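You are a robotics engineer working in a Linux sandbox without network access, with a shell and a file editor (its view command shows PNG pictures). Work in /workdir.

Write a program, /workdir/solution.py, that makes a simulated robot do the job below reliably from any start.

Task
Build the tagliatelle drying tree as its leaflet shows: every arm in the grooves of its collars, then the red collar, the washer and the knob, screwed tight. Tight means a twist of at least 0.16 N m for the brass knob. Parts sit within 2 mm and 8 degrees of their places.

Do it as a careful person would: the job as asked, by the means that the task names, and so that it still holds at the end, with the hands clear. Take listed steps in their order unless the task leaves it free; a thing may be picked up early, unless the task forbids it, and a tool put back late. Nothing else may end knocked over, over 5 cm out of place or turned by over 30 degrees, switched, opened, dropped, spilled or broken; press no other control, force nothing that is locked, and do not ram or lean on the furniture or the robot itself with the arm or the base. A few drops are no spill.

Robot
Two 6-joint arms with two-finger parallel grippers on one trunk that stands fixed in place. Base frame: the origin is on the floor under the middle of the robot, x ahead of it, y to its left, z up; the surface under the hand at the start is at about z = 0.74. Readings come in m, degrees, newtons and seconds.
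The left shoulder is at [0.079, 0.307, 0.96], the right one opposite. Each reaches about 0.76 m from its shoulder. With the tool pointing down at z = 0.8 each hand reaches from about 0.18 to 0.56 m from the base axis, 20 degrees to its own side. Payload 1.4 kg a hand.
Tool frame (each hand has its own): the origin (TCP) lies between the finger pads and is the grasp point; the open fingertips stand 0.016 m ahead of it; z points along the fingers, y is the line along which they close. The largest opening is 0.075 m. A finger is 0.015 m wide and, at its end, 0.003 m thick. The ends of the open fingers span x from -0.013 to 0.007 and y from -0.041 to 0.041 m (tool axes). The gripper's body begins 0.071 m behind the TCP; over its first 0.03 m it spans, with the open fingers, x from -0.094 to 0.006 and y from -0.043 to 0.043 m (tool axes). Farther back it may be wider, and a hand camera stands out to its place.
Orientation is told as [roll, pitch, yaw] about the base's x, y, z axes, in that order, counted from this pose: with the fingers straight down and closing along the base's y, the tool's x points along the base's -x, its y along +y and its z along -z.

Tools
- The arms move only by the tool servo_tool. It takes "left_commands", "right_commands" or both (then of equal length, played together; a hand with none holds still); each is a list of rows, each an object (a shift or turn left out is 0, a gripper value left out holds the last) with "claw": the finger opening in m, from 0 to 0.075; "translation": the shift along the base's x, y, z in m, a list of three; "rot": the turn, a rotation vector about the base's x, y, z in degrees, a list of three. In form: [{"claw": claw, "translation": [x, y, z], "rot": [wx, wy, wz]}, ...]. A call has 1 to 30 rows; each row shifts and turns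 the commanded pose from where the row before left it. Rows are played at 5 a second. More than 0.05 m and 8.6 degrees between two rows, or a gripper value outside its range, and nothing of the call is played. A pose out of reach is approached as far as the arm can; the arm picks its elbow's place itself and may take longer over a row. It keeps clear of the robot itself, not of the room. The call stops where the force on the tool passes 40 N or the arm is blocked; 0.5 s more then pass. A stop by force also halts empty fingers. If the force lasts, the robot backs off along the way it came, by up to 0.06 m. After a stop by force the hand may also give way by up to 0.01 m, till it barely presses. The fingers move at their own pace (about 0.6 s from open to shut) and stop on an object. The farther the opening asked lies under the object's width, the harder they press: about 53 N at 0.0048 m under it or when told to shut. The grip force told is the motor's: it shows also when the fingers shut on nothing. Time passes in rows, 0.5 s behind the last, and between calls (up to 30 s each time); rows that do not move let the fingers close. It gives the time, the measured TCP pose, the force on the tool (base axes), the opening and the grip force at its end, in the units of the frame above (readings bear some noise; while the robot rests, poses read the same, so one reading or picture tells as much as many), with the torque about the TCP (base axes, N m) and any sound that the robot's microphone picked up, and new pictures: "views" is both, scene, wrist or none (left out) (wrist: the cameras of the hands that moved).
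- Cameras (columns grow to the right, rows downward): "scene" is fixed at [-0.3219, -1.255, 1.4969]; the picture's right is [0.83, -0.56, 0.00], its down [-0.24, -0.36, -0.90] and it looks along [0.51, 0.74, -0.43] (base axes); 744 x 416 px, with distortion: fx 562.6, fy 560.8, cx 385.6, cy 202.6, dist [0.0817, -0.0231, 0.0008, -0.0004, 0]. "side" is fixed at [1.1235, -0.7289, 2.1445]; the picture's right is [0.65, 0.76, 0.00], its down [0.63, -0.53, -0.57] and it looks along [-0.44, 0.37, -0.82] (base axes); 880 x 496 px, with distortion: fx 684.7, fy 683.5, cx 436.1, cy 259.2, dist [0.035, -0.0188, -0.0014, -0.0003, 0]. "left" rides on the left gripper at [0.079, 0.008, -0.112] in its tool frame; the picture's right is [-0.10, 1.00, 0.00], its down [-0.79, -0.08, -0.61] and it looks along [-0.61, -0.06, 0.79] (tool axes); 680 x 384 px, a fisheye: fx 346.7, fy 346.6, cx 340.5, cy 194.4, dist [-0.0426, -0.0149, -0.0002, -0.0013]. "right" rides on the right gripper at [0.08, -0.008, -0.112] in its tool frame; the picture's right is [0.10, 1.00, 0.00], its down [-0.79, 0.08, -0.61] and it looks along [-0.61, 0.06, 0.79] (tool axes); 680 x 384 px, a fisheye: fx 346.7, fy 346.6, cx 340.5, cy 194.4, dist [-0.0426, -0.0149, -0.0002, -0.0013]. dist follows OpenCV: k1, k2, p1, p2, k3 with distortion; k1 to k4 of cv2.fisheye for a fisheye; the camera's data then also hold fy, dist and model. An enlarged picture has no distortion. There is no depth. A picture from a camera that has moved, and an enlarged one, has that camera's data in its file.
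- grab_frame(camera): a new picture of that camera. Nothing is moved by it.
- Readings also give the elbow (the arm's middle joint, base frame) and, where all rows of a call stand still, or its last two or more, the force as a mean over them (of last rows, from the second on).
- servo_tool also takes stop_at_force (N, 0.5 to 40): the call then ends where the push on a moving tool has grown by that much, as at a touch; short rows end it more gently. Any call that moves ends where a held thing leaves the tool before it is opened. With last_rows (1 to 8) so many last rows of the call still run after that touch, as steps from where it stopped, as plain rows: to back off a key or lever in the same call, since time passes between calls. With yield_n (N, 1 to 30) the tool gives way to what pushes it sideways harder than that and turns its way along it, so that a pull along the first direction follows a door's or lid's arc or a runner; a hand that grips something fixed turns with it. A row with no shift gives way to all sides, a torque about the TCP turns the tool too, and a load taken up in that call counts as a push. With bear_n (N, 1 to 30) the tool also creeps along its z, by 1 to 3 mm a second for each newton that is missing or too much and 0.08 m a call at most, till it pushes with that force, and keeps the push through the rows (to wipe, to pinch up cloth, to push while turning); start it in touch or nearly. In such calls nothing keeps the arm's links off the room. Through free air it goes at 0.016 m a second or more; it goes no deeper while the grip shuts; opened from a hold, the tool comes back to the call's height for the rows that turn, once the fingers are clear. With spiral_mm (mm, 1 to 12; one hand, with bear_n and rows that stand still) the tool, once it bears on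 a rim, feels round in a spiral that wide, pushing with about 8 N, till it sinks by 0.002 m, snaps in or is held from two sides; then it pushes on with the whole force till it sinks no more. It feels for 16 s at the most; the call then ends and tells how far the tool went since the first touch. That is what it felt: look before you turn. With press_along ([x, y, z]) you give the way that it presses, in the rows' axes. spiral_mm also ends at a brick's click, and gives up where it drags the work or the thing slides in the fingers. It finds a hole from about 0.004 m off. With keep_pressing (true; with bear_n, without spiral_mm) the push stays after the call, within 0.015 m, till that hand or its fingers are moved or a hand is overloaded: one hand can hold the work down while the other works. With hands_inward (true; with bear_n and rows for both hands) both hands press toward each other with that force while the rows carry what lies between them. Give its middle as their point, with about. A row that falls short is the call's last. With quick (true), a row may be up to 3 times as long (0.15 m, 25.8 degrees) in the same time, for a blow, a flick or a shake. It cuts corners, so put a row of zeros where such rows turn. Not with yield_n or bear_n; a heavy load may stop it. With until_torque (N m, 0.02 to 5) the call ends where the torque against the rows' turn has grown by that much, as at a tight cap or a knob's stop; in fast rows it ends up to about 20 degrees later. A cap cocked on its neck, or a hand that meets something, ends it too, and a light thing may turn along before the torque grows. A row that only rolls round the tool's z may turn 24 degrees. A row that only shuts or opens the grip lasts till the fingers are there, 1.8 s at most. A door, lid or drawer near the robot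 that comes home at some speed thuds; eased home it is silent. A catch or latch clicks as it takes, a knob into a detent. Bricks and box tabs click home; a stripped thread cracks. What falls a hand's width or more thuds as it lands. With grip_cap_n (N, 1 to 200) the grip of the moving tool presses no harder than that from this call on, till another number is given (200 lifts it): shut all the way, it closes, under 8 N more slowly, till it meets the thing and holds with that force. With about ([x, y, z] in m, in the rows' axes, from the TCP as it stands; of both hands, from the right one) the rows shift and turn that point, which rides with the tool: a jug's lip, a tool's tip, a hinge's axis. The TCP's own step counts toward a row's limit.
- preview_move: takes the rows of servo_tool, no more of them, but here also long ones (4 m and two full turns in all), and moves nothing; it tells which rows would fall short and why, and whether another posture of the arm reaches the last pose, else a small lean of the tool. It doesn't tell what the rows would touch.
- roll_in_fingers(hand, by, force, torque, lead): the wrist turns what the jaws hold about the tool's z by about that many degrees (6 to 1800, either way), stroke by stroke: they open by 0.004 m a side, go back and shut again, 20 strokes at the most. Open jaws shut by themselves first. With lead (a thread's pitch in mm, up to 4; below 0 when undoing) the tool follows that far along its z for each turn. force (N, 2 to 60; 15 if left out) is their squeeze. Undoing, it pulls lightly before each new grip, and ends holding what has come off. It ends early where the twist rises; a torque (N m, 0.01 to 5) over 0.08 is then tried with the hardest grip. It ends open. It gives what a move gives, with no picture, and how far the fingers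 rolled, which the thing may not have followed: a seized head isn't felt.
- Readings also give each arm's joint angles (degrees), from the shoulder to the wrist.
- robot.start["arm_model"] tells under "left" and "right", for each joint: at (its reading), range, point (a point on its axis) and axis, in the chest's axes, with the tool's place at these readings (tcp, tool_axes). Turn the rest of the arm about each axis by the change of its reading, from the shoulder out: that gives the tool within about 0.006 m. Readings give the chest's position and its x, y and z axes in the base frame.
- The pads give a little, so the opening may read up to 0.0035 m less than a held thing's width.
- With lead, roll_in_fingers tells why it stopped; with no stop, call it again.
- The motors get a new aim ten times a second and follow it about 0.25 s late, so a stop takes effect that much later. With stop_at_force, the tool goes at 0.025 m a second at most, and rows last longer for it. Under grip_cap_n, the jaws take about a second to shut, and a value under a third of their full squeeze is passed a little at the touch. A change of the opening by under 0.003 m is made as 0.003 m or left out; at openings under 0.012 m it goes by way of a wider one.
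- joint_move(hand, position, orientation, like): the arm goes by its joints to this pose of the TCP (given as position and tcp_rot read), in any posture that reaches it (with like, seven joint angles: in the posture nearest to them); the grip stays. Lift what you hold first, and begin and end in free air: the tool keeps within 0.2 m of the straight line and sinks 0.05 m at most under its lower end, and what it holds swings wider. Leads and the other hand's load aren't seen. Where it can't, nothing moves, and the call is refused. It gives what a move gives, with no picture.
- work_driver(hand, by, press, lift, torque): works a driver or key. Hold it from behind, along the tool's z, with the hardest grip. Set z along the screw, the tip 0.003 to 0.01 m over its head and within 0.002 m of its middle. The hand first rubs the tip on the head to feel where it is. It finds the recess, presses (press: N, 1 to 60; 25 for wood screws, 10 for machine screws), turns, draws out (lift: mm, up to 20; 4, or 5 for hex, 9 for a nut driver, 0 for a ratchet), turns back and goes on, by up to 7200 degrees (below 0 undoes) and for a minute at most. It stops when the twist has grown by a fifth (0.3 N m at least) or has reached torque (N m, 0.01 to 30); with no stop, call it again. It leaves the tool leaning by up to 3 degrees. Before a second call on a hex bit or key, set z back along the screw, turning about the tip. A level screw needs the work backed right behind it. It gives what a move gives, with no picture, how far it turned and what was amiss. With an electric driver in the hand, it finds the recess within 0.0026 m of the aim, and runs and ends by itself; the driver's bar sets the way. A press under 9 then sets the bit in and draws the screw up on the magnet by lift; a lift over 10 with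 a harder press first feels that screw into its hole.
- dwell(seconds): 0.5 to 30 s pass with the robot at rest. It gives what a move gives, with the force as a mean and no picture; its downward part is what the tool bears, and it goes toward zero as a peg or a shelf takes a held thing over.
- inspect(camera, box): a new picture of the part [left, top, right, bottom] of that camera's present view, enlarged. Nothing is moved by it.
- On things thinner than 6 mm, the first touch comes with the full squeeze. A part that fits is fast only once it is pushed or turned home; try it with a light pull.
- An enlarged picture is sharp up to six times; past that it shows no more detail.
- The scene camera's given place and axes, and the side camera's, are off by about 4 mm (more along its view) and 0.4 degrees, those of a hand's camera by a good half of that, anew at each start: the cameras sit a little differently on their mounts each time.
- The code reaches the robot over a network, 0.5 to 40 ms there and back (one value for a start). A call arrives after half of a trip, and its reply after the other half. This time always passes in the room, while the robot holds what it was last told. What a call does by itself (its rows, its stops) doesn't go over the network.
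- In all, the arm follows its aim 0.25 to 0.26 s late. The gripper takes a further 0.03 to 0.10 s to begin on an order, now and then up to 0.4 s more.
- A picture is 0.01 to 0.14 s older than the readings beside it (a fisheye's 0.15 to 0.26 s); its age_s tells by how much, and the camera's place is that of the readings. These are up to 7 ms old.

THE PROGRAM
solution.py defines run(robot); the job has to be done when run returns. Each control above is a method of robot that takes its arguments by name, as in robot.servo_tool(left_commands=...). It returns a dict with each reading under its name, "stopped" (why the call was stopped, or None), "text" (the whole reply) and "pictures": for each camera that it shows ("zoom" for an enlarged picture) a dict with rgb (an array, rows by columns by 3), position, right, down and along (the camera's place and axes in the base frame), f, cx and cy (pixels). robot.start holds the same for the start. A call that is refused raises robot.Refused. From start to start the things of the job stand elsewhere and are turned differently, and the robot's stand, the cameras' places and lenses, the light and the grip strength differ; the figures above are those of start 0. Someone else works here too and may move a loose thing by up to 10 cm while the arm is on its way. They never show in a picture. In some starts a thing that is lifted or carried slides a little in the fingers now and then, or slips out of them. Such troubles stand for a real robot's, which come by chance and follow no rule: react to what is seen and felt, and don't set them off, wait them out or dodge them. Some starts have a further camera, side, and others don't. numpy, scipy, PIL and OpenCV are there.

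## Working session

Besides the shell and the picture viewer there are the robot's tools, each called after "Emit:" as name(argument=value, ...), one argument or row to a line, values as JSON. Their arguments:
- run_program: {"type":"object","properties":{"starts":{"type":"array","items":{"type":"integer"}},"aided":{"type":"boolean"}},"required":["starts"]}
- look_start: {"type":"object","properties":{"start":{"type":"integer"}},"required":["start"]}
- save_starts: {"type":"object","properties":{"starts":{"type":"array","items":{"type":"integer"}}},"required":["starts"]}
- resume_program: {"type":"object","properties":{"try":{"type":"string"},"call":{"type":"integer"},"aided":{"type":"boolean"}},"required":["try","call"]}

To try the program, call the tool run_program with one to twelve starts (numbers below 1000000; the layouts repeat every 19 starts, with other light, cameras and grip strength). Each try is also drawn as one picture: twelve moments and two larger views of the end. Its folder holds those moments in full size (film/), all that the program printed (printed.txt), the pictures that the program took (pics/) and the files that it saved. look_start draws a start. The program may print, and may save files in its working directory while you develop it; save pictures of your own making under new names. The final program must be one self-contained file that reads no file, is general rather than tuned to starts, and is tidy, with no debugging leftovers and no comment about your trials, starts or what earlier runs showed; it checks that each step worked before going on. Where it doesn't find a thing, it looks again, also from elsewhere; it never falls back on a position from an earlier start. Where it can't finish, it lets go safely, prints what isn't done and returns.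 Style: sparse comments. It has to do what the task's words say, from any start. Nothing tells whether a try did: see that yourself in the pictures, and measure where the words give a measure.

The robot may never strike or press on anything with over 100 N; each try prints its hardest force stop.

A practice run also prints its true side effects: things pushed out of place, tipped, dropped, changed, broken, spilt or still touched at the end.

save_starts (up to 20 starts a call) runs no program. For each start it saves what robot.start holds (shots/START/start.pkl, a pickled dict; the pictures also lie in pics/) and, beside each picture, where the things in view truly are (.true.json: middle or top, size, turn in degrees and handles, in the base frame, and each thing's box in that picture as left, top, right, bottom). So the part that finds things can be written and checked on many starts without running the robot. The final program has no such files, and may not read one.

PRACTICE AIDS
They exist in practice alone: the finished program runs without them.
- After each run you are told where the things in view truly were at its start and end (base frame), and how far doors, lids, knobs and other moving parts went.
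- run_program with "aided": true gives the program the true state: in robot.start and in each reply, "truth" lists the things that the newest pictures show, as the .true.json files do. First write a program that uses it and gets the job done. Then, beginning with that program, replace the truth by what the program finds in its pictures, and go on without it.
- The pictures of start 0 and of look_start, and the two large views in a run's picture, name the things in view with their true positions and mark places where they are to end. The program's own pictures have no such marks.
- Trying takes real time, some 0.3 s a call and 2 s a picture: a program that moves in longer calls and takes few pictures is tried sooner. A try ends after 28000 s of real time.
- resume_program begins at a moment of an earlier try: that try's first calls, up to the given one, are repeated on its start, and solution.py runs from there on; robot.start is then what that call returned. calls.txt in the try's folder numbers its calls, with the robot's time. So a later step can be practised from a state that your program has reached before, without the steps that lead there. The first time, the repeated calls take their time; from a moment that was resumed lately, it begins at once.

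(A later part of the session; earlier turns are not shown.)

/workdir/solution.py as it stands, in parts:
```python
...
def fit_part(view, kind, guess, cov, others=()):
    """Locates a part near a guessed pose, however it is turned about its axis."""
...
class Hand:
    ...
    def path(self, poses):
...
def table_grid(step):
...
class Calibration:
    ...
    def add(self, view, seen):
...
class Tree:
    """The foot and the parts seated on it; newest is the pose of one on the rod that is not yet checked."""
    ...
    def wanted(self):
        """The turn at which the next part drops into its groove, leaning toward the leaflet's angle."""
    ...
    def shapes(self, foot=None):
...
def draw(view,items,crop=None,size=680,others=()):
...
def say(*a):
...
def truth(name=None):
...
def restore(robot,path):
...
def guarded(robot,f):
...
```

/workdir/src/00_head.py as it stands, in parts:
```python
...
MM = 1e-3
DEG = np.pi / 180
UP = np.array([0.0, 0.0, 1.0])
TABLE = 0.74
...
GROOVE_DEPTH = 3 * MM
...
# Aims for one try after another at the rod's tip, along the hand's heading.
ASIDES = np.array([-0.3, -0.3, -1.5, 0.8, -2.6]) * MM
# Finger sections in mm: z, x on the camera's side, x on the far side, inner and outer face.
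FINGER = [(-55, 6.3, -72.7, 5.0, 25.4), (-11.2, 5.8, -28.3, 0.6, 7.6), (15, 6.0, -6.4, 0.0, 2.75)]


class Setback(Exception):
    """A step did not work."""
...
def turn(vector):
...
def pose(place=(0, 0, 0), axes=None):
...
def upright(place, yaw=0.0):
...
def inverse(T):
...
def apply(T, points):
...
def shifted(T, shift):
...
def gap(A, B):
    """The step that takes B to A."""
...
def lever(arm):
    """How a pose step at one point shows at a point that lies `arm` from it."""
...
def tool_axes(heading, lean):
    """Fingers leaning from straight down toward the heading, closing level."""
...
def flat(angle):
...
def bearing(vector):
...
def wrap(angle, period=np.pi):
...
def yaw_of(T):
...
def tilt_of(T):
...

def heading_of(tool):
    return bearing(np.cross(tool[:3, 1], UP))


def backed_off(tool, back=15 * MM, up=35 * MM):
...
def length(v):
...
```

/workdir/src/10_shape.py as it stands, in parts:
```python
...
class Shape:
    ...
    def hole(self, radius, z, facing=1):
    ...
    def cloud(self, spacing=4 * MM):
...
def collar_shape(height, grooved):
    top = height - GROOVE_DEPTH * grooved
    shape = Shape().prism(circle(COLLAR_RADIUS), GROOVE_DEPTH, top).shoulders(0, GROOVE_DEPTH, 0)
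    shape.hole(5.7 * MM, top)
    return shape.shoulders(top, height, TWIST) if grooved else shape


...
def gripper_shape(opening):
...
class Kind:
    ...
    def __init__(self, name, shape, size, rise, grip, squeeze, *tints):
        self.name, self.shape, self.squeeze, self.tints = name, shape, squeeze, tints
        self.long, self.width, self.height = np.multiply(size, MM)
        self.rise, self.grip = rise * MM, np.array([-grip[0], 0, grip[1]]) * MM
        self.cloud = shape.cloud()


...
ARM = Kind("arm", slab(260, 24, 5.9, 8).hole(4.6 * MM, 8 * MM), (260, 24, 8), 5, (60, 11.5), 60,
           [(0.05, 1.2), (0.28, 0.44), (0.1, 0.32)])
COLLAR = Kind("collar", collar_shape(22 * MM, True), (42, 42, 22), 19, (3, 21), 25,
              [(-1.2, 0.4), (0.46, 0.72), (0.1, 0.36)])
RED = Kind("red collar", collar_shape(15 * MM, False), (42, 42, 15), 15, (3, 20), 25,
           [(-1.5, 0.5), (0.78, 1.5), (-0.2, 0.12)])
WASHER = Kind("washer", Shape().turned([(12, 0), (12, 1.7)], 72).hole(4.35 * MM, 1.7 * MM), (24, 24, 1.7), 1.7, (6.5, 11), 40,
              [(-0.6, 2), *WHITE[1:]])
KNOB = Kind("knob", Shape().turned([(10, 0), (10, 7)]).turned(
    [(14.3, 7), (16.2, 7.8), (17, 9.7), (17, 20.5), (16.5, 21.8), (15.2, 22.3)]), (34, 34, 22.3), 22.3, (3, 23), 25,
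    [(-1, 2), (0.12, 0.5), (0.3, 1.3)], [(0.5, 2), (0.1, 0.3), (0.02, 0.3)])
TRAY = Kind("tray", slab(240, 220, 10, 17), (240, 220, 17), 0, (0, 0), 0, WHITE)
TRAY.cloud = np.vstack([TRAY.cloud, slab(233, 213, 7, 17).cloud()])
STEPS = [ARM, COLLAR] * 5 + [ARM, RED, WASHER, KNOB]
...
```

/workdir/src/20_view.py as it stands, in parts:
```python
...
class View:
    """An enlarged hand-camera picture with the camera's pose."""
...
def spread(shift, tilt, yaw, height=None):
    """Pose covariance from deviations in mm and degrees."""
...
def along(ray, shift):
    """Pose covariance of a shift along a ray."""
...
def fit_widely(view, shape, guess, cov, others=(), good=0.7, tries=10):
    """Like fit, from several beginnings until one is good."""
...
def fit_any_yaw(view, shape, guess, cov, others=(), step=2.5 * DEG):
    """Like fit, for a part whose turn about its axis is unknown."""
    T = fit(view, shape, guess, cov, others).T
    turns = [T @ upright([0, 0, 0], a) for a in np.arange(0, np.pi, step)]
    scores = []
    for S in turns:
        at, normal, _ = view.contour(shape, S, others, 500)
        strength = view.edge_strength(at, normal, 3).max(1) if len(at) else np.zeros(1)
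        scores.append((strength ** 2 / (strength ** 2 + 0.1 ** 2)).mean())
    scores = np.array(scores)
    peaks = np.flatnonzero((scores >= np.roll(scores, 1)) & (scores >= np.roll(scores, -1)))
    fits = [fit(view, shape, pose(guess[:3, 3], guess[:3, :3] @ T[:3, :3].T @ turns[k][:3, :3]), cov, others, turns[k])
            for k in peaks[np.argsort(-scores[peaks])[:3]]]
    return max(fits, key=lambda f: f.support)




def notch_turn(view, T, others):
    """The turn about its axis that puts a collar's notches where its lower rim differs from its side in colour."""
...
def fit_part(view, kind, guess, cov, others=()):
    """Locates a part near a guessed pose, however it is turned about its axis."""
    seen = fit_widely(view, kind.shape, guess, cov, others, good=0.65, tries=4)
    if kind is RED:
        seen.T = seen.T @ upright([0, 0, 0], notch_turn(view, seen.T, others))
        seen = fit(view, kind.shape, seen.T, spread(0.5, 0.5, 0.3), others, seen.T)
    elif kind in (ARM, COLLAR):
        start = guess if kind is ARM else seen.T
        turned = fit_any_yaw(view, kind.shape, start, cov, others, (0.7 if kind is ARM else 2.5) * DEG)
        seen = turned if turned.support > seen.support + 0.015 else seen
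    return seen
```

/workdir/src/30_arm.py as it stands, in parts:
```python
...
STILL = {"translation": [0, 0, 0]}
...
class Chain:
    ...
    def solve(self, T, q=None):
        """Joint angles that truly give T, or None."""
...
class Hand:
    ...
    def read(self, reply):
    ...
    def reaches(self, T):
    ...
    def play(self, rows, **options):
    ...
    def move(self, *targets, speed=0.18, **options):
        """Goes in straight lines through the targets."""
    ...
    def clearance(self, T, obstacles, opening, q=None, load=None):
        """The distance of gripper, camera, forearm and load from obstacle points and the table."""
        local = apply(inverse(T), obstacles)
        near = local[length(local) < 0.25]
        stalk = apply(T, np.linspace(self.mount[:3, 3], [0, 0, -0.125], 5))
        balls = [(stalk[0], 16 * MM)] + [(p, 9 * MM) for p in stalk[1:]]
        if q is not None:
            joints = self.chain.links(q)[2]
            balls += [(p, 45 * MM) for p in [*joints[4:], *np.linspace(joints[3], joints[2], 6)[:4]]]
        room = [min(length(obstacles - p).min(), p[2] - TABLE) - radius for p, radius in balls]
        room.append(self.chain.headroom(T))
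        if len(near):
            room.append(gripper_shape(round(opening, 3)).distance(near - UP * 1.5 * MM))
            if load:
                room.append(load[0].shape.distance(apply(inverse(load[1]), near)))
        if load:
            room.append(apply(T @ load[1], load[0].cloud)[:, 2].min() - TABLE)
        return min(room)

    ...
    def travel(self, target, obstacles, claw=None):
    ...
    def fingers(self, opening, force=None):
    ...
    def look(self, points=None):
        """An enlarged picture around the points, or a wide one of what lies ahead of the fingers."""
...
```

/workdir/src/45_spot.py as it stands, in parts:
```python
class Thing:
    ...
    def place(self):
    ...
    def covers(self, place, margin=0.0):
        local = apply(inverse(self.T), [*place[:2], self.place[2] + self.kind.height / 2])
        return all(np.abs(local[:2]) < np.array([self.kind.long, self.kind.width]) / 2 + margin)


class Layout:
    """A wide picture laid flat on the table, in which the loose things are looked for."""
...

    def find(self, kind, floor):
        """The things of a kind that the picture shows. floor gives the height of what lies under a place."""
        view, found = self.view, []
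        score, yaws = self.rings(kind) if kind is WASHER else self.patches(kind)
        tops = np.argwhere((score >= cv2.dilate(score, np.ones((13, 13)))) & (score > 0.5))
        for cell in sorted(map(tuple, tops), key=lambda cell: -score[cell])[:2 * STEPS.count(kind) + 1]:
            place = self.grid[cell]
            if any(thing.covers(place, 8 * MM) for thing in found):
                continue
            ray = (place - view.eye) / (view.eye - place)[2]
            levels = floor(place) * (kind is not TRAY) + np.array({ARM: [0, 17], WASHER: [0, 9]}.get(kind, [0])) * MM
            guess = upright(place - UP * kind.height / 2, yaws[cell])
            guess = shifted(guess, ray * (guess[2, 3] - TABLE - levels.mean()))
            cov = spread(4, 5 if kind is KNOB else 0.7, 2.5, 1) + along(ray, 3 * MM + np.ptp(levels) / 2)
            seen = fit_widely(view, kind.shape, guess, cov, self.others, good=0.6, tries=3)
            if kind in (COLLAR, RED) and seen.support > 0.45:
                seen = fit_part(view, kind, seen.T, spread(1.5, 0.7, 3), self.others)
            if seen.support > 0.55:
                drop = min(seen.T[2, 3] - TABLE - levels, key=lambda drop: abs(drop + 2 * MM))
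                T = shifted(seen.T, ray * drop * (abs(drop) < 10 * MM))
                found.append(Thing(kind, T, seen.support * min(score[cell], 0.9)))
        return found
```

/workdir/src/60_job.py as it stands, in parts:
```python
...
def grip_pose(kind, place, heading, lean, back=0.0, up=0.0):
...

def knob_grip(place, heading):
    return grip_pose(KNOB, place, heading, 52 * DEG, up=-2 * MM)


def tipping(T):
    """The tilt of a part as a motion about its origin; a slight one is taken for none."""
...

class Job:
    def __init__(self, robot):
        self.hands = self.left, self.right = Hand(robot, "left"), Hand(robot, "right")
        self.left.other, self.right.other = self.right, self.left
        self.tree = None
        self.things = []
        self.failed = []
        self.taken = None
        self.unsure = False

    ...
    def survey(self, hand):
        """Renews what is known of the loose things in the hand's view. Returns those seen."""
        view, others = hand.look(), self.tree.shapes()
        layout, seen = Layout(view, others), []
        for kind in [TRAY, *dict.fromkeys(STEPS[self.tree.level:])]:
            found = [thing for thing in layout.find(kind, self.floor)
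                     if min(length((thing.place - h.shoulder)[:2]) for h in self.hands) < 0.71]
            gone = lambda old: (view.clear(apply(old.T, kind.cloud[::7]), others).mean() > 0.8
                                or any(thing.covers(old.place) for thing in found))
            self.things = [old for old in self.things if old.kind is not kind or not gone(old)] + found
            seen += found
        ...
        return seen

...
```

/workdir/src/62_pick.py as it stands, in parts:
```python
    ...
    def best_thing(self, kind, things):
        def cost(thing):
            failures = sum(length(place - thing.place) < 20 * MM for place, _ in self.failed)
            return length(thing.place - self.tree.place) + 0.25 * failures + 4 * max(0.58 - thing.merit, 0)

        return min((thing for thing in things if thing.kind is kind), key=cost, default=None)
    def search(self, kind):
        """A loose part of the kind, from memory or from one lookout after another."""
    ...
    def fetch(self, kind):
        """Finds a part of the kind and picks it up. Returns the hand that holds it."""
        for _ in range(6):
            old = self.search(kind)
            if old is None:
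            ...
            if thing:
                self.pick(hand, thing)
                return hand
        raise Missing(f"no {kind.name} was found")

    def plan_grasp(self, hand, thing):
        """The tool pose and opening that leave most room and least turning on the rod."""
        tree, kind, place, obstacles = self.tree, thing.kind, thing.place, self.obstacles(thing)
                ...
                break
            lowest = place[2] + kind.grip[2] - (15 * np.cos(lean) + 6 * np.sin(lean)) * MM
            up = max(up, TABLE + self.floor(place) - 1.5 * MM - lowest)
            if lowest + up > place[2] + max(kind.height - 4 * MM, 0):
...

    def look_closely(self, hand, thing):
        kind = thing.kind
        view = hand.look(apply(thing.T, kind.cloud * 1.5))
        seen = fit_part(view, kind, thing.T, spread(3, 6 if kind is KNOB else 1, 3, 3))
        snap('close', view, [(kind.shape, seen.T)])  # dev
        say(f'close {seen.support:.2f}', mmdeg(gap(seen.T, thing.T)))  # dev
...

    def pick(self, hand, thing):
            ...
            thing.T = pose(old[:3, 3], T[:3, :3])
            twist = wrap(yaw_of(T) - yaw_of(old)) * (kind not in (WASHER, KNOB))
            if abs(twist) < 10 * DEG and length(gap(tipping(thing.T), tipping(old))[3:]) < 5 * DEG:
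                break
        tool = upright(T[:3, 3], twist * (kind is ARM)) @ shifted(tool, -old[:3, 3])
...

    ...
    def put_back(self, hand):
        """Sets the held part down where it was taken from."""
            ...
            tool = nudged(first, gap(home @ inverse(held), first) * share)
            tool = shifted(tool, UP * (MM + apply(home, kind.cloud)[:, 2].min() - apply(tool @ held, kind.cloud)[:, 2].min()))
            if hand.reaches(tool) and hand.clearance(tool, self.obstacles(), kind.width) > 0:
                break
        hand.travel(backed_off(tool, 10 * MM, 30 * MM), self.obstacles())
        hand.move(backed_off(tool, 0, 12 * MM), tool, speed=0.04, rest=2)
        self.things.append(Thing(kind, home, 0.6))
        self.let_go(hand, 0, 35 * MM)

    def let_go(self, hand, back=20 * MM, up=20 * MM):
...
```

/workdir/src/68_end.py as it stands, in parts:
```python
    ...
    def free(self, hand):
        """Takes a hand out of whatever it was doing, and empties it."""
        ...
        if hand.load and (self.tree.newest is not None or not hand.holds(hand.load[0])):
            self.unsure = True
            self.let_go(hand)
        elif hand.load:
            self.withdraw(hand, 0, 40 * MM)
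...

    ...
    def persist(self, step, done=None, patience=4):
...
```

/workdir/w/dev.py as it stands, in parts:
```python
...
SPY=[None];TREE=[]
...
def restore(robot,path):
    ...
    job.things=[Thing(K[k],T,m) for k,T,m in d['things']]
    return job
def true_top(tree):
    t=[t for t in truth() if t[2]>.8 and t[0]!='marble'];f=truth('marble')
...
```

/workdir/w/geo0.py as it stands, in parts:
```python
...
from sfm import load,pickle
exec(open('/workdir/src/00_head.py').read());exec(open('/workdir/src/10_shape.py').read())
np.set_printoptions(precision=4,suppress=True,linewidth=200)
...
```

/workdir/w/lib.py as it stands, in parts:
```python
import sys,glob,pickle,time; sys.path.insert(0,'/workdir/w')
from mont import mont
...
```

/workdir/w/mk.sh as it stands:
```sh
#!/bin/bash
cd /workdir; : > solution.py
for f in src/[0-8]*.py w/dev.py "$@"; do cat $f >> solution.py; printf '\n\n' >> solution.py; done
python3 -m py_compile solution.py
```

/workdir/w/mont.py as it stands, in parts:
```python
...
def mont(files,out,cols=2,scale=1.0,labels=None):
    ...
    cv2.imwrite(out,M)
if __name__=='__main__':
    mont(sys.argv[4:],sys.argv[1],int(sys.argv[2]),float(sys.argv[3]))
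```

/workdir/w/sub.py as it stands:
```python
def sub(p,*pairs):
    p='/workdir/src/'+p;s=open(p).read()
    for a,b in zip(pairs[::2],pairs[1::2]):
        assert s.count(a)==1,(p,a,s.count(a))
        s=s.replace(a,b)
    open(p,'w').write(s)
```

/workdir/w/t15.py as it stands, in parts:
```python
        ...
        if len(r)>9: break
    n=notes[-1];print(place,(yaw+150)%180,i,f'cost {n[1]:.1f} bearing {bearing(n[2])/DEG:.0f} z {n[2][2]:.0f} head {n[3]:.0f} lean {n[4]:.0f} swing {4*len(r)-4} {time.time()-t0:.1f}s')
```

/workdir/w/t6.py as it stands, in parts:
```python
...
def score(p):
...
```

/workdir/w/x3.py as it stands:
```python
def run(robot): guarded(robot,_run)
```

```bash
cd /workdir; grep -B3 -A12 "left the tool" runs/020_start21/log.txt | cut -c1-220 | head -40; python3 - <<'E'
import sys; sys.path.insert(0,'w')
from sub import sub
sub('10_shape.py',
'''    shape.hole(5.7 * MM, top)
''','''    shape.hole(5.7 * MM, top).hole(5.7 * MM, GROOVE_DEPTH, -1)
''',
'''        self.cloud = shape.cloud()
''','''        self.cloud, self.middle = shape.cloud(), UP * self.height / 2
''',
'''(15.2, 22.3)]), (34, 34, 22.3), 22.3, (3, 23), 25,
    [(-1''','''(15.2, 22.3)]).hole(4.2 * MM, 0, -1),
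    (34, 34, 22.3), 22.3, (3, 23), 25, [(-1''')
sub('00_head.py',
'''def heading_of(tool):''','''def fallen(T):
    return tilt_of(T) > 25 * DEG


def heading_of(tool):''')
sub('20_view.py',
'''    return max(fits, key=lambda f: f.support)




''','''    return max(fits, key=lambda f: f.support)


''',
'''    if kind is RED:
''','''    if kind is RED and not fallen(seen.T):
''',
'''    elif kind in (ARM, COLLAR):''','''    elif kind in (ARM, COLLAR, RED):''')
sub('45_spot.py',
'''        local = apply(inverse(self.T), [*place[:2], self.place[2] + self.kind.height / 2])
''','''        local = apply(inverse(upright(apply(self.T, self.kind.middle), yaw_of(self.T))), place)
''',
'''    def find(self, kind, floor):
        """The things of a kind that the picture shows. floor gives the height of what lies under a place."""
''','''    def fit_fallen(self, kind, place, ray, level):
        """Locates a round part that may lie any way up at a level, on the ray through a place."""
        def resting(axes):
            height = -((kind.cloud - kind.middle) @ axes[2]).min()
            return pose(place + ray * (place[2] - level - height), axes) @ pose(-kind.middle)

        def refit(method, model, T, cov):
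            L = lever(-T[:3, :3] @ kind.middle)
            return method(self.view, model, T, L @ (cov + along(ray, 3 * MM)) @ L.T, self.others)

        ways = product((20, 55, 90) + (180,) * (kind is not COLLAR), np.arange(0, 360, 36) * DEG)
        fits = [refit(fit, kind.shape, resting(turn(flat(way) * tilt * DEG)), spread(4, 8, 12, 1)) for tilt, way in ways]
        fits.sort(key=lambda f: -f.support)
        return max((refit(fit_part, kind, f.T, spread(1.5, 5, 5)) for f in fits[:3]), key=lambda f: f.support)

    def find(self, kind, floor, dropped):
        """The things of a kind that the picture shows. floor gives the height of what lies under a place."""
''',
'''            if seen.support > 0.55:
                drop = min(seen.T[2, 3] - TABLE - levels, key=lambda drop: abs(drop + 2 * MM))
''','''            if dropped and kind in (COLLAR, RED, KNOB) and (seen.support < 0.75 or kind is RED):
                lying = self.fit_fallen(kind, place, ray, TABLE + levels[0])
                say(f'  lying {kind.name} {score[cell]:.2f} {seen.support:.2f} {lying.support:.2f} {tilt_of(lying.T) / DEG:.0f}', apply(lying.T, kind.middle) * 1e3, lying.T[:3, 2])  # dev
                seen = lying if lying.support > max(seen.support + 0.05, 0.65) else seen
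            if seen.support > 0.55:
                drop = min(apply(seen.T, kind.cloud)[:, 2].min() - TABLE - levels, key=lambda drop: abs(drop + 2 * MM))
''')
E
cat > w/t20.py <<'E'
import sys,pickle,glob,time; sys.path.insert(0,'/workdir'); sys.path.insert(0,'/workdir/w')
import solution as S
from solution import *
from mont import mont
S.say=lambda *a: print(*a)
def load(f):
    d=pickle.load(open(f,'rb'))
    v=View(cv2.imdecode(d['jpg'],1),d['focal'],d['centre'],d['camera']);v.blockers=[(gripper_shape(d['opening']),d['tool'])]
    t=Tree.__new__(Tree);t.__dict__.update(d['tree'])
    return v,t,d
if __name__=='__main__':
    kind={k.name.split()[0]:k for k in STEPS}[sys.argv[1]]
    ims=[];labs=[]
    for f in sys.argv[2:]:
        v,t,d=load(f);print(f,[(x['centre'],x['tilt']) for x in d['truth'] or [] if kind.name.split()[0] in x['name'] and x['centre'][2]<.8])
        t0=time.time();L=Layout(v,t.shapes());found=L.find(kind,lambda p:5e-3,True)
        print('   ',f'{time.time()-t0:.1f}s',[(round(x.merit,2),round(tilt_of(x.T)/DEG),(apply(x.T,kind.middle)*1e3).round()) for x in found])
        ims.append(draw(v,[(kind.shape,x.T) for x in found]));labs.append(f[-16:])
    mont(ims,'/workdir/w/m.png',3,0.7,labs)
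E
w/mk.sh w/x3.py; v=runs/035_start29/views; python3 w/t20.py collar $v/0424_survey.pkl $v/0426_survey.pkl $v/0430_survey.pkl $v/0433_survey.pkl $v/0443_survey.pkl $v/0448_survey.pkl
```

```text
525 1125s rod 0.75 [-0.84  1.46 -0.79] hole [11.68  8.73  4.74]
527 1130s load 0.90 [12.03  1.   -0.3   0.41 14.87  1.93] tilt 4.1 open 0.0231
527 1130s rod 0.78 [-0.26  0.1  -1.16] hole [14.58 14.3  -0.34]
528 1132s   [stop stopped in row 4 (right hand): the held thing left the tool; the commanded pose is now the measured one ]
528 1132s SETBACK the right hand fell short: stopped in row 4 (right hand): the held thing left the tool; the commanded pose is now the measured one
536 1145s check tree 0.69 [-0.27  0.35 -1.16] [('marble', [0.511, -0.042, 0.876], 0.74, -76.0, 0)]
536 1145s turn 0.73 0.69 -0.4
538 1149s top 0.35 trunk 0.78 above 2.31 yaw 76.3 off 0.0 [ 0.27 -0.29  0.81 -0.81  2.39  0.07] | TRUE wide above -6 off ideal -74 tilt 89
540 1153s survey t0.65 k0.78
542 1157s survey t0.73 k0.73
544 1162s survey t0.60 k0.35
546 1167s survey t0.69 k0.65
547 1167s survey t0.69 k0.57
549 1173s survey t0.73
551 1178s survey 
553 1182s survey 
555 1185s survey 
runs/035_start29/views/0424_survey.pkl [([0.455, -0.225, 0.766], 90), ([0.535, -0.214, 0.752], 0), ([0.457, -0.295, 0.748], 0)]
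  lying collar 0.95 0.40 0.65 89 [ 458.71 -229.27  765.11] [ 0.92 -0.38  0.01]
  lying collar 0.51 0.52 0.76 34 [ 824.98 -364.08  751.16] [0.54 0.12 0.83]
    7.0s [(np.float64(0.59), 89, array([ 458., -230.,  766.])), (np.float64(0.38), 34, array([ 825., -364.,  751.]))]
runs/035_start29/views/0426_survey.pkl [([0.455, -0.225, 0.766], 90), ([0.535, -0.214, 0.752], 0), ([0.457, -0.295, 0.748], 0)]
  lying collar 0.91 0.41 0.60 91 [ 458.11 -229.4   765.36] [ 0.91 -0.41 -0.02]
  lying collar 0.63 0.22 0.55 70 [ 280.38 -239.51  756.65] [0.   0.94 0.35]
  lying collar 0.62 0.16 0.37 91 [ 281.52 -179.79  765.07] [-1.    0.02 -0.01]
  lying collar 0.54 0.31 0.46 88 [ 290.42 -295.55  762.57] [1.   0.   0.04]
  lying collar 0.53 0.20 0.32 7 [ 206.95 -387.96  758.85] [-0.02  0.11  0.99]
  lying collar 0.51 0.23 0.65 94 [ 276.9  -402.18  768.38] [-0.    1.   -0.08]
    21.0s [(np.float64(0.33), 94, array([ 277., -402.,  767.]))]
runs/035_start29/views/0430_survey.pkl [([0.455, -0.225, 0.766], 90), ([0.535, -0.214, 0.752], 0)]
  lying collar 0.98 0.42 0.63 89 [ 458.84 -227.56  763.92] [ 0.92 -0.38  0.02]
  lying collar 0.98 0.42 0.63 89 [ 458.75 -227.61  764.04] [ 0.92 -0.39  0.02]
  lying collar 0.71 0.45 0.66 19 [809.66 605.31 766.42] [-0.02  0.33  0.94]
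  lying collar 0.71 0.14 0.60 82 [ 286.51 -117.66  771.13] [0.99 0.   0.14]
  lying collar 0.60 0.66 0.79 32 [502.2  235.78 768.19] [0.03 0.54 0.84]
  lying collar 0.57 0.48 0.59 31 [516.5  164.1  758.19] [-0.11  0.51  0.85]
  lying collar 0.57 0.50 0.71 42 [511.29  84.08 766.06] [0.02 0.67 0.74]
  lying collar 0.57 0.43 0.64 42 [389.55  86.51 765.89] [0.02 0.67 0.74]
  lying collar 0.57 0.38 0.60 36 [416.23 159.65 764.35] [-0.05  0.59  0.81]
  lying collar 0.56 0.58 0.77 31 [451.21 267.41 768.54] [0.04 0.52 0.85]
  lying collar 0.52 0.50 0.73 48 [546.91 125.22 770.82] [ 0.74 -0.09  0.67]
    38.6s [(np.float64(0.47), 19, array([817., 617., 762.])), (np.float64(0.47), 32, array([504., 240., 766.])), (np.float64(0.41), 42, array([510.,  83., 767.])), (np.float64(0.43), 31, array([453., 273., 765.])), (np.float64(0.38), 48, array([551., 131., 766.]))]
runs/035_start29/views/0433_survey.pkl [([0.455, -0.225, 0.766], 90), ([0.535, -0.214, 0.752], 0)]
  lying collar 0.55 0.68 0.78 11 [593.97 211.8  762.05] [0.17 0.07 0.98]
  lying collar 0.52 0.68 0.77 54 [553.89  92.21 769.59] [ 0.13 -0.8   0.58]
    5.1s [(np.float64(0.43), 11, array([596., 216., 760.])), (np.float64(0.4), 54, array([554.,  94., 768.]))]
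runs/035_start29/views/0443_survey.pkl [([0.455, -0.225, 0.766], 90), ([0.535, -0.214, 0.752], 0), ([0.457, -0.295, 0.748], 0)]
  lying collar 0.62 0.20 0.59 100 [286.14  59.74 767.44] [-0.98  0.01 -0.18]
  lying collar 0.59 0.68 0.91 50 [ 457.59 -219.01  769.19] [0.38 0.67 0.64]
  lying collar 0.58 0.31 0.56 78 [285.15 313.73 774.91] [ 0.98 -0.01  0.21]
  lying collar 0.56 0.18 0.32 65 [221.24  48.24 769.06] [-0.03 -0.9   0.43]
  lying collar 0.54 0.16 0.54 102 [286.61 350.21 768.1 ] [-0.98  0.01 -0.2 ]
  lying collar 0.51 0.27 0.48 112 [219.01 104.59 764.87] [ 0.    0.92 -0.38]
  lying collar 0.51 0.18 0.57 78 [286.11 138.29 770.99] [ 0.98 -0.    0.21]
    23.1s [(np.float64(0.54), 50, array([ 458., -220.,  768.]))]
runs/035_start29/views/0448_survey.pkl [([0.455, -0.225, 0.766], 90), ([0.535, -0.214, 0.752], 0), ([0.457, -0.295, 0.748], 0)]
  lying collar 1.00 0.37 0.71 90 [ 458.31 -228.22  765.6 ] [-0.92  0.38 -0.01]
    3.7s [(np.float64(0.64), 90, array([ 458., -228.,  766.]))]
```

```bash
cd /workdir; python3 - <<'E'
import sys; sys.path.insert(0,'w')
from sub import sub
sub('10_shape.py',
'''        self.cloud, self.middle = shape.cloud(), UP * self.height / 2
''','''        self.cloud = shape.cloud()
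        self.middle = UP * self.cloud[:, 2].mean()

    def lowest(self, T):
        return apply(T, self.cloud)[:, 2].min()
''')
sub('00_head.py',
'''ASIDES = np.array([-0.3, -0.3, -1.5, 0.8, -2.6]) * MM
''','''ASIDES = np.array([-0.3, -0.3, -1.5, 0.8, -2.6]) * MM
# The leans of the fingers that keep gripper and camera off the table.
LEANS = np.linspace(-35, 52, 13) * DEG
''')
sub('45_spot.py',
'''            height = -((kind.cloud - kind.middle) @ axes[2]).min()
            return pose(place + ray * (place[2] - level - height), axes) @ pose(-kind.middle)
''','''            T = pose(place, axes) @ pose(-kind.middle)
            return shifted(T, ray * (kind.lowest(T) - level))
''',
'''            if dropped and kind in (COLLAR, RED, KNOB) and (seen.support < 0.75 or kind is RED):
''','''            if dropped and kind in (COLLAR, RED, KNOB) and score[cell] > max(0.8 * score.max(), 0.6):
''',
'''max(seen.support + 0.05, 0.65)''','''seen.support + 0.06''',
'''min(apply(seen.T, kind.cloud)[:, 2].min() - TABLE - levels''','''min(kind.lowest(seen.T) - TABLE - levels''')
sub('30_arm.py',
'''apply(T @ load[1], load[0].cloud)[:, 2].min() - TABLE''','''load[0].lowest(T @ load[1]) - TABLE''')
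sub('60_job.py',
'''        self.failed = []
''','''        self.failed = []
        self.dropped = set()
''',
'''layout.find(kind, self.floor)''','''layout.find(kind, self.floor, kind in self.dropped)''',
'''class Job:
''','''def upset(kind, T):
    """How far a part is from standing; a grooved collar is the same either way up."""
    return abs(wrap(tilt_of(T))) if kind is COLLAR else tilt_of(T)


class Job:
''')
s=open('src/62_pick.py').read()
a=s.index('    def plan_grasp');b=s.index('    def look_closely')
s=s[:a]+'''    def standing_grasps(self, hand, thing):
        """Ways to take a part for the rod: cost, spare opening, tool pose, and the pose that it needs over the rod."""
        tree, kind, place = self.tree, thing.kind, thing.place
        radial, ahead, tip = hand.radial(place), hand.radial(tree.place), tipping(thing.T)
        headings = radial + np.arange(-90, 91, 10) * DEG
        changes = [(0, 0, 22), (0, 0, 12), (5, 0, 12), (5, 4, 10), (0, 7, 10), (6, 7, 14)]
        if kind is ARM:
            lengthwise = radial + wrap(yaw_of(thing.T) - radial)
            headings, changes = [lengthwise, lengthwise - np.pi * np.sign(lengthwise - radial)], [(0, 0, 18), (0, 0, 10)]
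        if kind is WASHER:
            changes = changes[:2]
        floor = TABLE + self.floor(place)
        for lean, (rank, (back, up, spare)) in product(np.arange(30, 59, 4) * DEG, enumerate(np.multiply(changes, MM))):
            lowest = place[2] + kind.grip[2] - (15 * np.cos(lean) + 6 * np.sin(lean)) * MM
            up = max(up, floor - 1.5 * MM - lowest)
            if lowest + up > place[2] + max(kind.height - 4 * MM, 0):
                continue
            on_top = grip_pose(kind, tree.tip + UP * 20 * MM, ahead, lean, back, up)
            for heading in headings:
                cost = abs(lean / DEG - (33 if kind is WASHER else 42)) / 10 + rank / 2 + abs(heading - radial) / 2
                if kind in (COLLAR, RED):
                    across = wrap(heading - yaw_of(thing.T))
                    cost += 4 * max(abs(wrap(tree.wanted() + across - ahead)) - 25 * DEG, 0)
                    cost += 3 * (tree.level < 4 and abs(across) < 22 * DEG)
                yield cost, spare, tip @ grip_pose(kind, place, heading, lean, back, up), on_top

    def righting_grasps(self, hand, thing):
        """Ways to take a fallen part by its diameter, so that another lean of the fingers raises its axis."""
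        kind, middle, axis = thing.kind, apply(thing.T, thing.kind.middle), thing.T[:3, 2]
        radial = hand.radial(middle)
        headings = bearing(axis) + np.array([0, np.pi]) if axis[2] > -0.97 else radial + np.arange(-60, 61, 20) * DEG
        for heading, lean, back, spare in product(headings, LEANS, (8 * MM, 12 * MM), (22 * MM, 12 * MM)):
            tool = pose(middle, tool_axes(heading, lean)) @ pose(-UP * back)
            tool = shifted(tool, UP * max(kind.lowest(thing.T) + MM - finger_level(tool), 0))
            left = min(upset(kind, pose(axes=tool_axes(0, end)) @ inverse(tool) @ thing.T) for end in LEANS)
            yield left / (15 * DEG) + abs(wrap(heading - radial, 2 * np.pi)) / 2 + 100 * back - 50 * spare + 1, spare, tool

    def plan_grasp(self, hand, thing):
        """The tool pose and opening that leave most room and least to do afterwards."""
        kind, obstacles = thing.kind, self.obstacles(thing)
        tried = [heading for at, heading in self.failed if length(at - thing.place) < 20 * MM]
        grasps = self.righting_grasps if fallen(thing.T) else self.standing_grasps
        best = (np.inf, None, None)
        for cost, spare, tool, *later in sorted(grasps(hand, thing), key=lambda grasp: grasp[0]):
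            cost += sum(abs(wrap(heading_of(tool) - heading)) < 15 * DEG for heading in tried)
            if cost >= best[0] or not all(map(hand.reaches, (tool, backed_off(tool), *later))):
                continue
            q, opening = hand.chain.solve(tool), kind.width + spare
            stages = [(0.03, opening), (0.015, opening), *product([0], np.linspace(opening, kind.width, 4))]
            room = min(hand.clearance(backed_off(tool, 0, rise), obstacles, width, q) for rise, width in stages)
            cost += 600 * max(4 * MM - room, 0) + 1200 * max(1 * MM - room, 0)
            if cost < best[0]:
                best = (cost, tool, opening)
                note = (cost, wrap(heading_of(tool) - hand.radial(thing.place), 2 * np.pi) / DEG, np.arcsin(tool[:3, 2] @ flat(heading_of(tool))) / DEG, opening * 1e3, room * 1e3)  # dev
        if best[1] is None:
            self.failed.append((thing.place, hand.radial(thing.place)))
            raise Setback(f"the {kind.name} at {thing.place.round(3)} is out of reach")
        say('grasp', np.array(note))  # dev
        return best[1:]

'''+s[b:]
open('src/62_pick.py','w').write(s)
sub('60_job.py',
'''def knob_grip(''','''def finger_level(tool):
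    return apply(tool, [[6 * MM, 0, 15 * MM], [-6.4 * MM, 0, 15 * MM]])[:, 2].min()


def knob_grip(''')
sub('62_pick.py',
'''            lowest = place[2] + kind.grip[2] - (15 * np.cos(lean) + 6 * np.sin(lean)) * MM
''','''            lowest = finger_level(grip_pose(kind, place, 0, lean))
''',
'''            return length(thing.place - self.tree.place) + 0.25 * failures + 4 * max(0.58 - thing.merit, 0)
''','''            return length(thing.place - self.tree.place) + 0.25 * (failures + fallen(thing.T)) + 4 * max(0.58 - thing.merit, 0)
''',
'''        for _ in range(6):
            old = self.search(kind)''','''        for _ in range(8):
            old = self.search(kind)''',
'''                self.pick(hand, thing)
                return hand
        raise''','''                self.pick(hand, thing)
                if not fallen(self.taken[1]):
                    return hand
                self.stand_up(hand)
        self.dropped.add(kind)
        raise''',
'''        seen = fit_part(view, kind, thing.T, spread(3, 6 if kind is KNOB else 1, 3, 3))
''','''        seen = fit_part(view, kind, thing.T, spread(3, 6 if kind is KNOB or kind in self.dropped else 1, 3, 3))
''',
'''            twist = wrap(yaw_of(T) - yaw_of(old)) * (kind not in (WASHER, KNOB))
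            if abs(twist) < 10 * DEG and length(gap(tipping(thing.T), tipping(old))[3:]) < 5 * DEG:
''','''            twist = wrap(yaw_of(T) - yaw_of(old)) * (kind not in (WASHER, KNOB) and not fallen(T))
            if abs(twist) < 10 * DEG and length((tipping(T) - tipping(old))[:3, 2]) < 5 * DEG:
''',
'''            tool = shifted(tool, UP * (MM + apply(home, kind.cloud)[:, 2].min() - apply(tool @ held, kind.cloud)[:, 2].min()))
            if hand.reaches(tool) and hand.clearance(tool, self.obstacles(), kind.width) > 0:
                break
        hand.travel(backed_off(tool, 10 * MM, 30 * MM), self.obstacles())
        hand.move(backed_off(tool, 0, 12 * MM), tool, speed=0.04, rest=2)
        self.things.append(Thing(kind, home, 0.6))
        self.let_go(hand, 0, 35 * MM)
''','''            tool = shifted(tool, UP * (MM + kind.lowest(home) - kind.lowest(tool @ held)))
            if hand.reaches(tool) and hand.clearance(tool, self.obstacles(), kind.width) > 0:
                break
        self.set_down(hand, tool)

    def stand_up(self, hand):
        """Sets the held part down on a roomy spot, as nearly upright as the hand can."""
        (kind, held), obstacles, options = hand.load, self.obstacles(), []
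        spots = [spot for spot in table_grid(15 * MM).reshape(-1, 3)
                 if any(thing.kind is TRAY and thing.covers(spot, -30 * MM) for thing in self.things)]
        for spot in [apply(self.taken[1], kind.middle), *spots]:
            crowded = max(55 * MM - length((obstacles - spot)[:, :2]).min(), 0)
            cost = 100 * crowded + 10 * abs(length((spot - hand.shoulder)[:2]) - 0.37)
            options += [(cost + abs(swing), spot, hand.radial(spot) + swing) for swing in np.arange(-60, 61, 30) * DEG]
        tilts = [(upset(kind, pose(axes=tool_axes(0, lean)) @ held) / (10 * DEG), lean) for lean in LEANS]
        for (_, spot, heading), (_, lean) in sorted(product(options, tilts), key=lambda pair: pair[0][0] + pair[1][0]):
            tool = pose(axes=tool_axes(heading, lean))
            tool = shifted(tool, spot - apply(tool @ held, kind.middle))
            tool = shifted(tool, UP * (TABLE + self.floor(spot) + MM - min(kind.lowest(tool @ held), finger_level(tool))))
            if (hand.reaches(tool) and hand.reaches(backed_off(tool, 10 * MM, 30 * MM))
                    and hand.clearance(tool, obstacles, kind.width + 0.02, hand.chain.solve(tool)) > 3 * MM):
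                say('stand up', spot, (heading - hand.radial(spot)) / DEG, lean / DEG, tilt_of(tool @ held) / DEG)  # dev
                return self.set_down(hand, tool)
        raise Setback(f"there is no room to stand the {kind.name} up")

    def set_down(self, hand, tool):
        kind, held = hand.load
        hand.travel(backed_off(tool, 10 * MM, 30 * MM), self.obstacles())
        hand.move(backed_off(tool, 0, 12 * MM), tool, speed=0.04, rest=2)
        self.things.append(Thing(kind, tool @ held, 0.6))
        self.let_go(hand, 0, 35 * MM)
''')
sub('68_end.py',
'''            self.unsure = True
            self.let_go(hand)''','''            self.unsure = True
            self.dropped.add(hand.load[0])
            self.let_go(hand)''')
sub('45_spot.py','''    def find(self, kind, floor, dropped):
        """The things of a kind that the picture shows. floor gives the height of what lies under a place."""
''','''    def find(self, kind, floor, dropped):
        """The things of a kind that the picture shows; floor gives the height of what lies under a place."""
''')
E
cat > w/x4.py <<'E'
def run(robot):
    def f(robot):
        job=restore(robot,'/workdir/runs/035_start29/cp_422.pkl');job.dropped={COLLAR}
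        try:
            job.persist(job.add_part, lambda: job.tree.level > 9, 14)
        finally: say(truth('collar'))
    guarded(robot,f)
E
w/mk.sh w/x4.py; python3 -c "
import solution as S
print([(k.name,k.middle*1e3) for k in (S.ARM,S.COLLAR,S.RED,S.KNOB,S.TRAY,S.WASHER)])"; head -c 600 runs/035_start29/printed.txt
```

```text
[('arm', array([0.  , 0.  , 3.78])), ('collar', array([ 0.  ,  0.  , 11.25])), ('red collar', array([0.  , 0.  , 7.07])), ('knob', array([ 0.  ,  0.  , 11.53])), ('tray', array([0.  , 0.  , 8.39])), ('washer', array([0.  , 0.  , 0.49]))]
Not finished: no collar was found. Not yet in place: collar, arm, red collar, washer, knob.
```

Emit:
resume_program(
  try="runs/035_start29",
  call=422,
  aided=true,
)

```text
start 29: the program ran to its end; ended at 919 s after 27 calls; force stops 0; side effects: tree collar3 is still touched; picture: runs/036_start29/film.png
truly, at the start (base frame, m): marble tree foot middle [0.48, -0.012, 0.876], turned -96.0 degrees; drying arm middle [0.469, 0.373, 0.761], turned -1.0 degrees; drying arm middle [0.468, 0.325, 0.761], turned -1.0 degrees; drying arm middle [0.467, 0.277, 0.761], turned -1.0 degrees; drying arm middle [0.466, 0.229, 0.761], turned -1.0 degrees; drying arm middle [0.465, 0.181, 0.761], turned -1.0 degrees; drying arm middle [0.464, 0.133, 0.761], turned -1.0 degrees; grooved collar middle [0.618, -0.327, 0.751], turned -9.0 degrees; grooved collar middle [0.526, -0.366, 0.756], turned -42.0 degrees; grooved collar middle [0.459, -0.228, 0.756], turned -112.0 degrees; grooved collar middle [0.457, -0.295, 0.756], turned -17.0 degrees; grooved collar middle [0.454, -0.363, 0.756], turned -62.0 degrees; red top collar middle [0.535, -0.214, 0.752], turned 45.0 degrees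; wide washer middle [0.385, -0.293, 0.755], turned -92.0 degrees; brass knob middle [0.388, -0.234, 0.756], turned 97.0 degrees; drying arm tray middle [0.467, 0.253, 0.748], turned -91.0 degrees
truly, at the end (base frame, m): marble tree foot middle [0.48, -0.012, 0.876], turned -96.0 degrees; drying arm middle [0.469, 0.373, 0.761], turned -1.0 degrees; drying arm middle [0.48, -0.011, 0.957], turned 24.0 degrees; drying arm middle [0.481, -0.012, 0.933], turned -6.0 degrees; drying arm middle [0.481, -0.012, 0.909], turned -36.0 degrees; drying arm middle [0.481, -0.012, 0.886], turned -66.0 degrees; drying arm middle [0.48, -0.012, 0.862], turned -95.0 degrees; grooved collar middle [0.481, -0.012, 0.898], turned -51.0 degrees; grooved collar middle [0.48, -0.012, 0.945], turned 9.0 degrees; grooved collar middle [0.429, -0.349, 0.784], turned -45.0 degrees; grooved collar middle [0.48, -0.012, 0.874], turned 99.0 degrees; grooved collar middle [0.481, -0.012, 0.921], turned -20.0 degrees; red top collar middle [0.535, -0.214, 0.752], turned 45.0 degrees; wide washer middle [0.385, -0.293, 0.755], turned -92.0 degrees; brass knob middle [0.388, -0.234, 0.756], turned 97.0 degrees; collar tray middle [0.457, -0.295, 0.748], turned -92.0 degrees
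part, lambda: job.tree.level > 9, 14)
    ~~~~~~~~~~~^^^^^^^^^^^^^^^^^^^^^^^^^^^^^^^^^^^^^^^^^^^^^^
  File "solution.py", line 2040, in persist
    step()
    ~~~~^^
  File "solution.py", line 1835, in add_part
    checkpoint(self, f'picked{tree.level}')  # dev
    ~~~~~~~~~~^^^^^^^^^^^^^^^^^^^^^^^^^^^^^
  File "solution.py", line 2117, in checkpoint
    pickle.dump((SPY[0].n,d),open(f'cp_{SPY[0].n}.pkl','wb'));say('checkpoint',name)
    ~~~~~~~~~~~^^^^^^^^^^^^^^^^^^^^^^^^^^^^^^^^^^^^^^^^^^^^^^
_pickle.PicklingError: Can't pickle <class '<run_path>.Kind'>: import of module '<run_path>' failed
```

```bash
cd /workdir; cut -c1-200 runs/036_start29/log.txt | head -40; ls runs/036_start29/dbg; python3 - <<'E'
s=open('/workdir/w/dev.py').read()
s=s.replace("    pickle.dump((SPY[0].n,d),","    d['dropped']=[k.name for k in job.dropped]\n    pickle.dump((SPY[0].n,d),")
s=s.replace("    return job\n","    job.dropped={K[k] for k in d.get('dropped',[])}\n    return job\n")
open('/workdir/w/dev.py','w').write(s)
E
d=runs/036_start29/dbg; python3 w/mont.py w/m.png 4 0.5 $d/*.jpg
```

```text
424 842s   lying collar 0.95 0.39 0.66 90 [ 459.03 -229.18  764.93] [ 0.92 -0.39  0.01]
424 842s survey t0.75 c0.59 r0.78 r0.40 w0.60 w0.37 k0.83
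426 851s   lying collar 0.99 0.38 0.68 91 [ 458.03 -228.04  765.09] [-0.92  0.38 -0.01]
426 851s survey t0.46 c0.61 r0.76 w0.78 k0.84
426 851s grasp [  1.72 -31.77  52.    54.     5.03]
428 866s close 0.70 [-0.09 -0.83  0.37 -0.11 -0.85  0.1 ]
432 872s gripped 0.0406 [-0.35  0.66  0.35 -0.15 -0.05  0.08]
434 874s load 0.79 [-0.66  0.3  -0.82  2.78  0.52  0.96] tilt 90.8 open 0.0406
434 874s stand up [ 0.43 -0.35  0.74] 59.99999999999999 -35.0 3.8758665593399693
442 900s   lying collar 0.94 0.75 0.76 1 [ 428.04 -355.51  757.52] [0.   0.01 1.  ]
442 900s survey t0.59 c0.68 r0.69 r0.37 w0.73 k0.75
442 900s grasp [  0.17 -20.    42.    64.    13.25]
444 911s close 0.75 [-1.07  1.19  0.25  0.13 -0.05  0.23]
447 917s gripped 0.0412 [-0.18 -1.01 -0.06 -0.13  0.02 -0.39]
449 919s load 0.77 [ 0.49  0.03  0.37  0.19 -0.13 -0.15] tilt 0.5 open 0.0412
449 919s [('grooved', [0.481, -0.012, 0.898], 0.887, -51.0, 0), ('grooved', [0.48, -0.012, 0.945], 0.934, 9.0, 0), ('grooved', [0.43, -0.349, 0.784], 0.773, -45.0, 0), ('grooved', [0.48, -0.012, 0.874
449 919s Traceback (most recent call last):
  File "solution.py", line 2138, in guarded
    try: f(robot)
         ~^^^^^^^
  File "solution.py", line 2147, in f
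    job.persist(job.add_part, lambda: job.tree.level > 9, 14)
    ~~~~~~~~~~~^^^^^^^^^^^^^^^^^^^^^^^^^^^^^^^^^^^^^^^^^^^^^^
  File "solution.py", line 2040, in persist
    step()
    ~~~~^^
  File "solution.py", line 1835, in add_part
    checkpoint(self, f'picked{tree.level}')  # dev
    ~~~~~~~~~~^^^^^^^^^^^^^^^^^^^^^^^^^^^^^
  File "solution.py", line 2117, in checkpoint
    pickle.dump((SPY[0].n,d),open(f'cp_{SPY[0].n}.pkl','wb'));say('checkpoint',name)
    ~~~~~~~~~~~^^^^^^^^^^^^^^^^^^^^^^^^^^^^^^^^^^^^^^^^^^^^^^
_pickle.PicklingError: Can't pickle <class '<run_path>.Kind'>: import of module '<run_path>' failed

0424_survey.jpg
0426_survey.jpg
0428_close.jpg
0434_load.jpg
0442_survey.jpg
0444_close.jpg
0449_load.jpg
```

View /workdir/w/m.png

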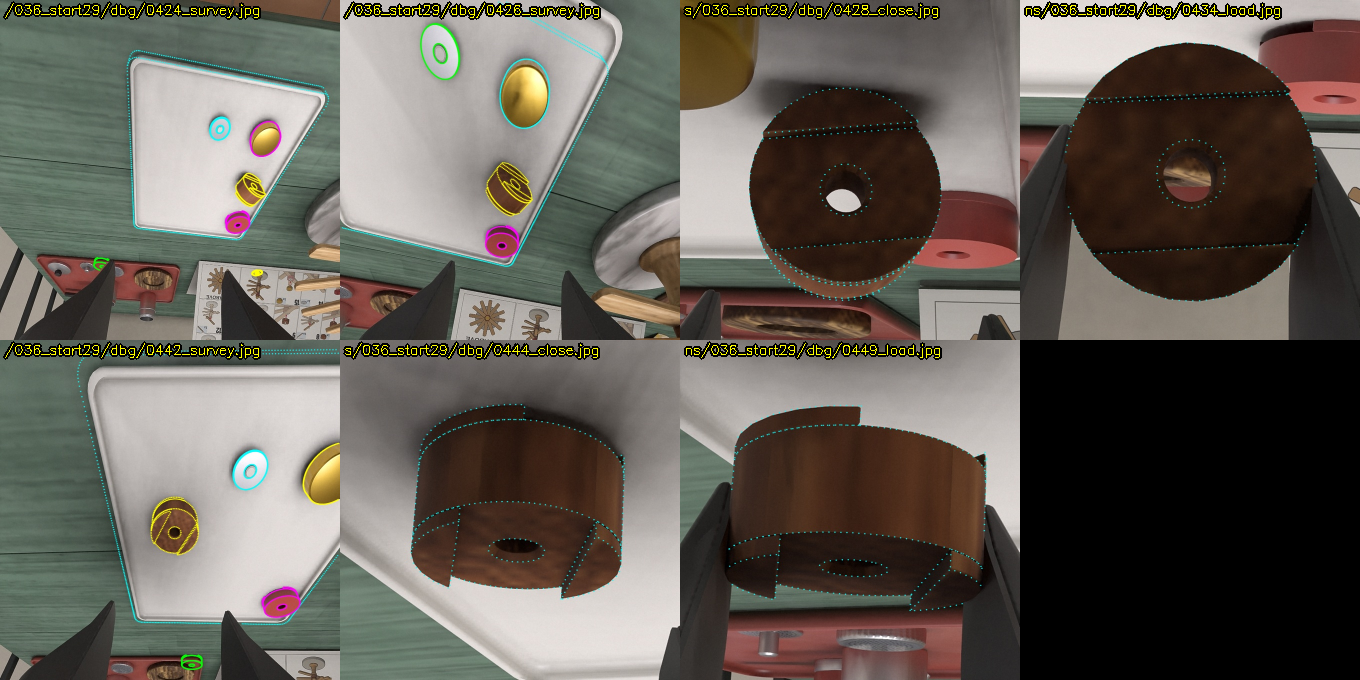

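```bash
cd /workdir; python3 - <<'E'
import sys; sys.path.insert(0,'w')
from sub import sub
sub('45_spot.py',
'''            if kind in (COLLAR, RED) and seen.support > 0.45:
''','''            if kind is TRAY:
                turned = fit_widely(view, kind.shape, seen.T @ upright(UP * 0, np.pi / 2), cov + spread(8, 0, 0, 0), self.others, tries=3)
                seen = max(seen, turned, key=lambda f: f.support)
            if kind in (COLLAR, RED) and seen.support > 0.45:
''')
sub('10_shape.py','''        self.cloud = shape.cloud()
        self.middle = UP * self.cloud[:, 2].mean()
''','''        self.cloud, self.middle = shape.cloud(), UP * self.height / 2
''',
'''TRAY.cloud = np''','''KNOB.middle = UP * 14 * MM
TRAY.cloud = np''')
E
cat > w/x4.py <<'E'
def drop(job,hand,rise,pitch):
    kind=hand.load[0];T=hand.tool;h=heading_of(T);lean=np.arcsin(T[:3,2]@flat(h))
    p=np.array([0.48,-0.31,T[2,3]+rise])
    hand.move(shifted(T,UP*0.04),pose(p+UP*0.03,tool_axes(hand.radial(p),lean+pitch*DEG)),pose(p,tool_axes(hand.radial(p),lean+pitch*DEG)),rest=1)
    hand.fingers(0.075);hand.play([STILL]*6)
    job.dropped.add(kind);hand.load=None;job.failed=[]
    hand.move(shifted(hand.tool,UP*0.05),rest=1);hand.look()
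    say('DROPPED',kind.name,rise,pitch,[t for t in truth(kind.name.split()[0]) if t[2]<.8])
def refetch(job,kind):
    for k in range(4):
        try:
            hand=job.fetch(kind);say('FETCHED',kind.name,[t for t in truth(kind.name.split()[0]) if t[2]<.83]);return hand
        except Setback as e:
            say('SETBACK',e)
            for h in job.hands: job.free(h)
def run(robot):
    def f(robot):
        job=restore(robot,'/workdir/runs/035_start29/cp_422.pkl')
        for kind,drops in PLAN:
            hand=refetch(job,kind)
            for rise,pitch in drops:
                if hand is None: break
                drop(job,hand,rise,pitch);hand=refetch(job,kind)
            if hand:
                try: job.put_back(hand)
                except Setback as e: say(e);job.free(hand)
    guarded(robot,f)
PLAN=[(KNOB,[(0.03,0),(0.06,-15),(0.02,-50)]),(RED,[(0.05,-10),(0.0,-75)]),(WASHER,[(0.03,0)])]
E
w/mk.sh w/x4.py; v=runs/036_start29/views; sed -i 's/for k in STEPS}\[sys/for k in STEPS+[TRAY]}[sys/' w/t20.py; python3 w/t20.py tray $v/0424_survey.pkl $v/0426_survey.pkl $v/0442_survey.pkl
```

```text
runs/036_start29/views/0424_survey.pkl [([0.457, -0.295, 0.748], 0)]
    0.9s [(np.float64(0.75), 1, array([ 456., -302.,  751.]))]
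runs/036_start29/views/0426_survey.pkl [([0.457, -0.295, 0.748], 0)]
    0.9s [(np.float64(0.67), 0, array([ 456., -298.,  749.]))]
runs/036_start29/views/0442_survey.pkl [([0.457, -0.295, 0.748], 0)]
    0.9s [(np.float64(0.6), 1, array([ 454., -303.,  750.]))]
```

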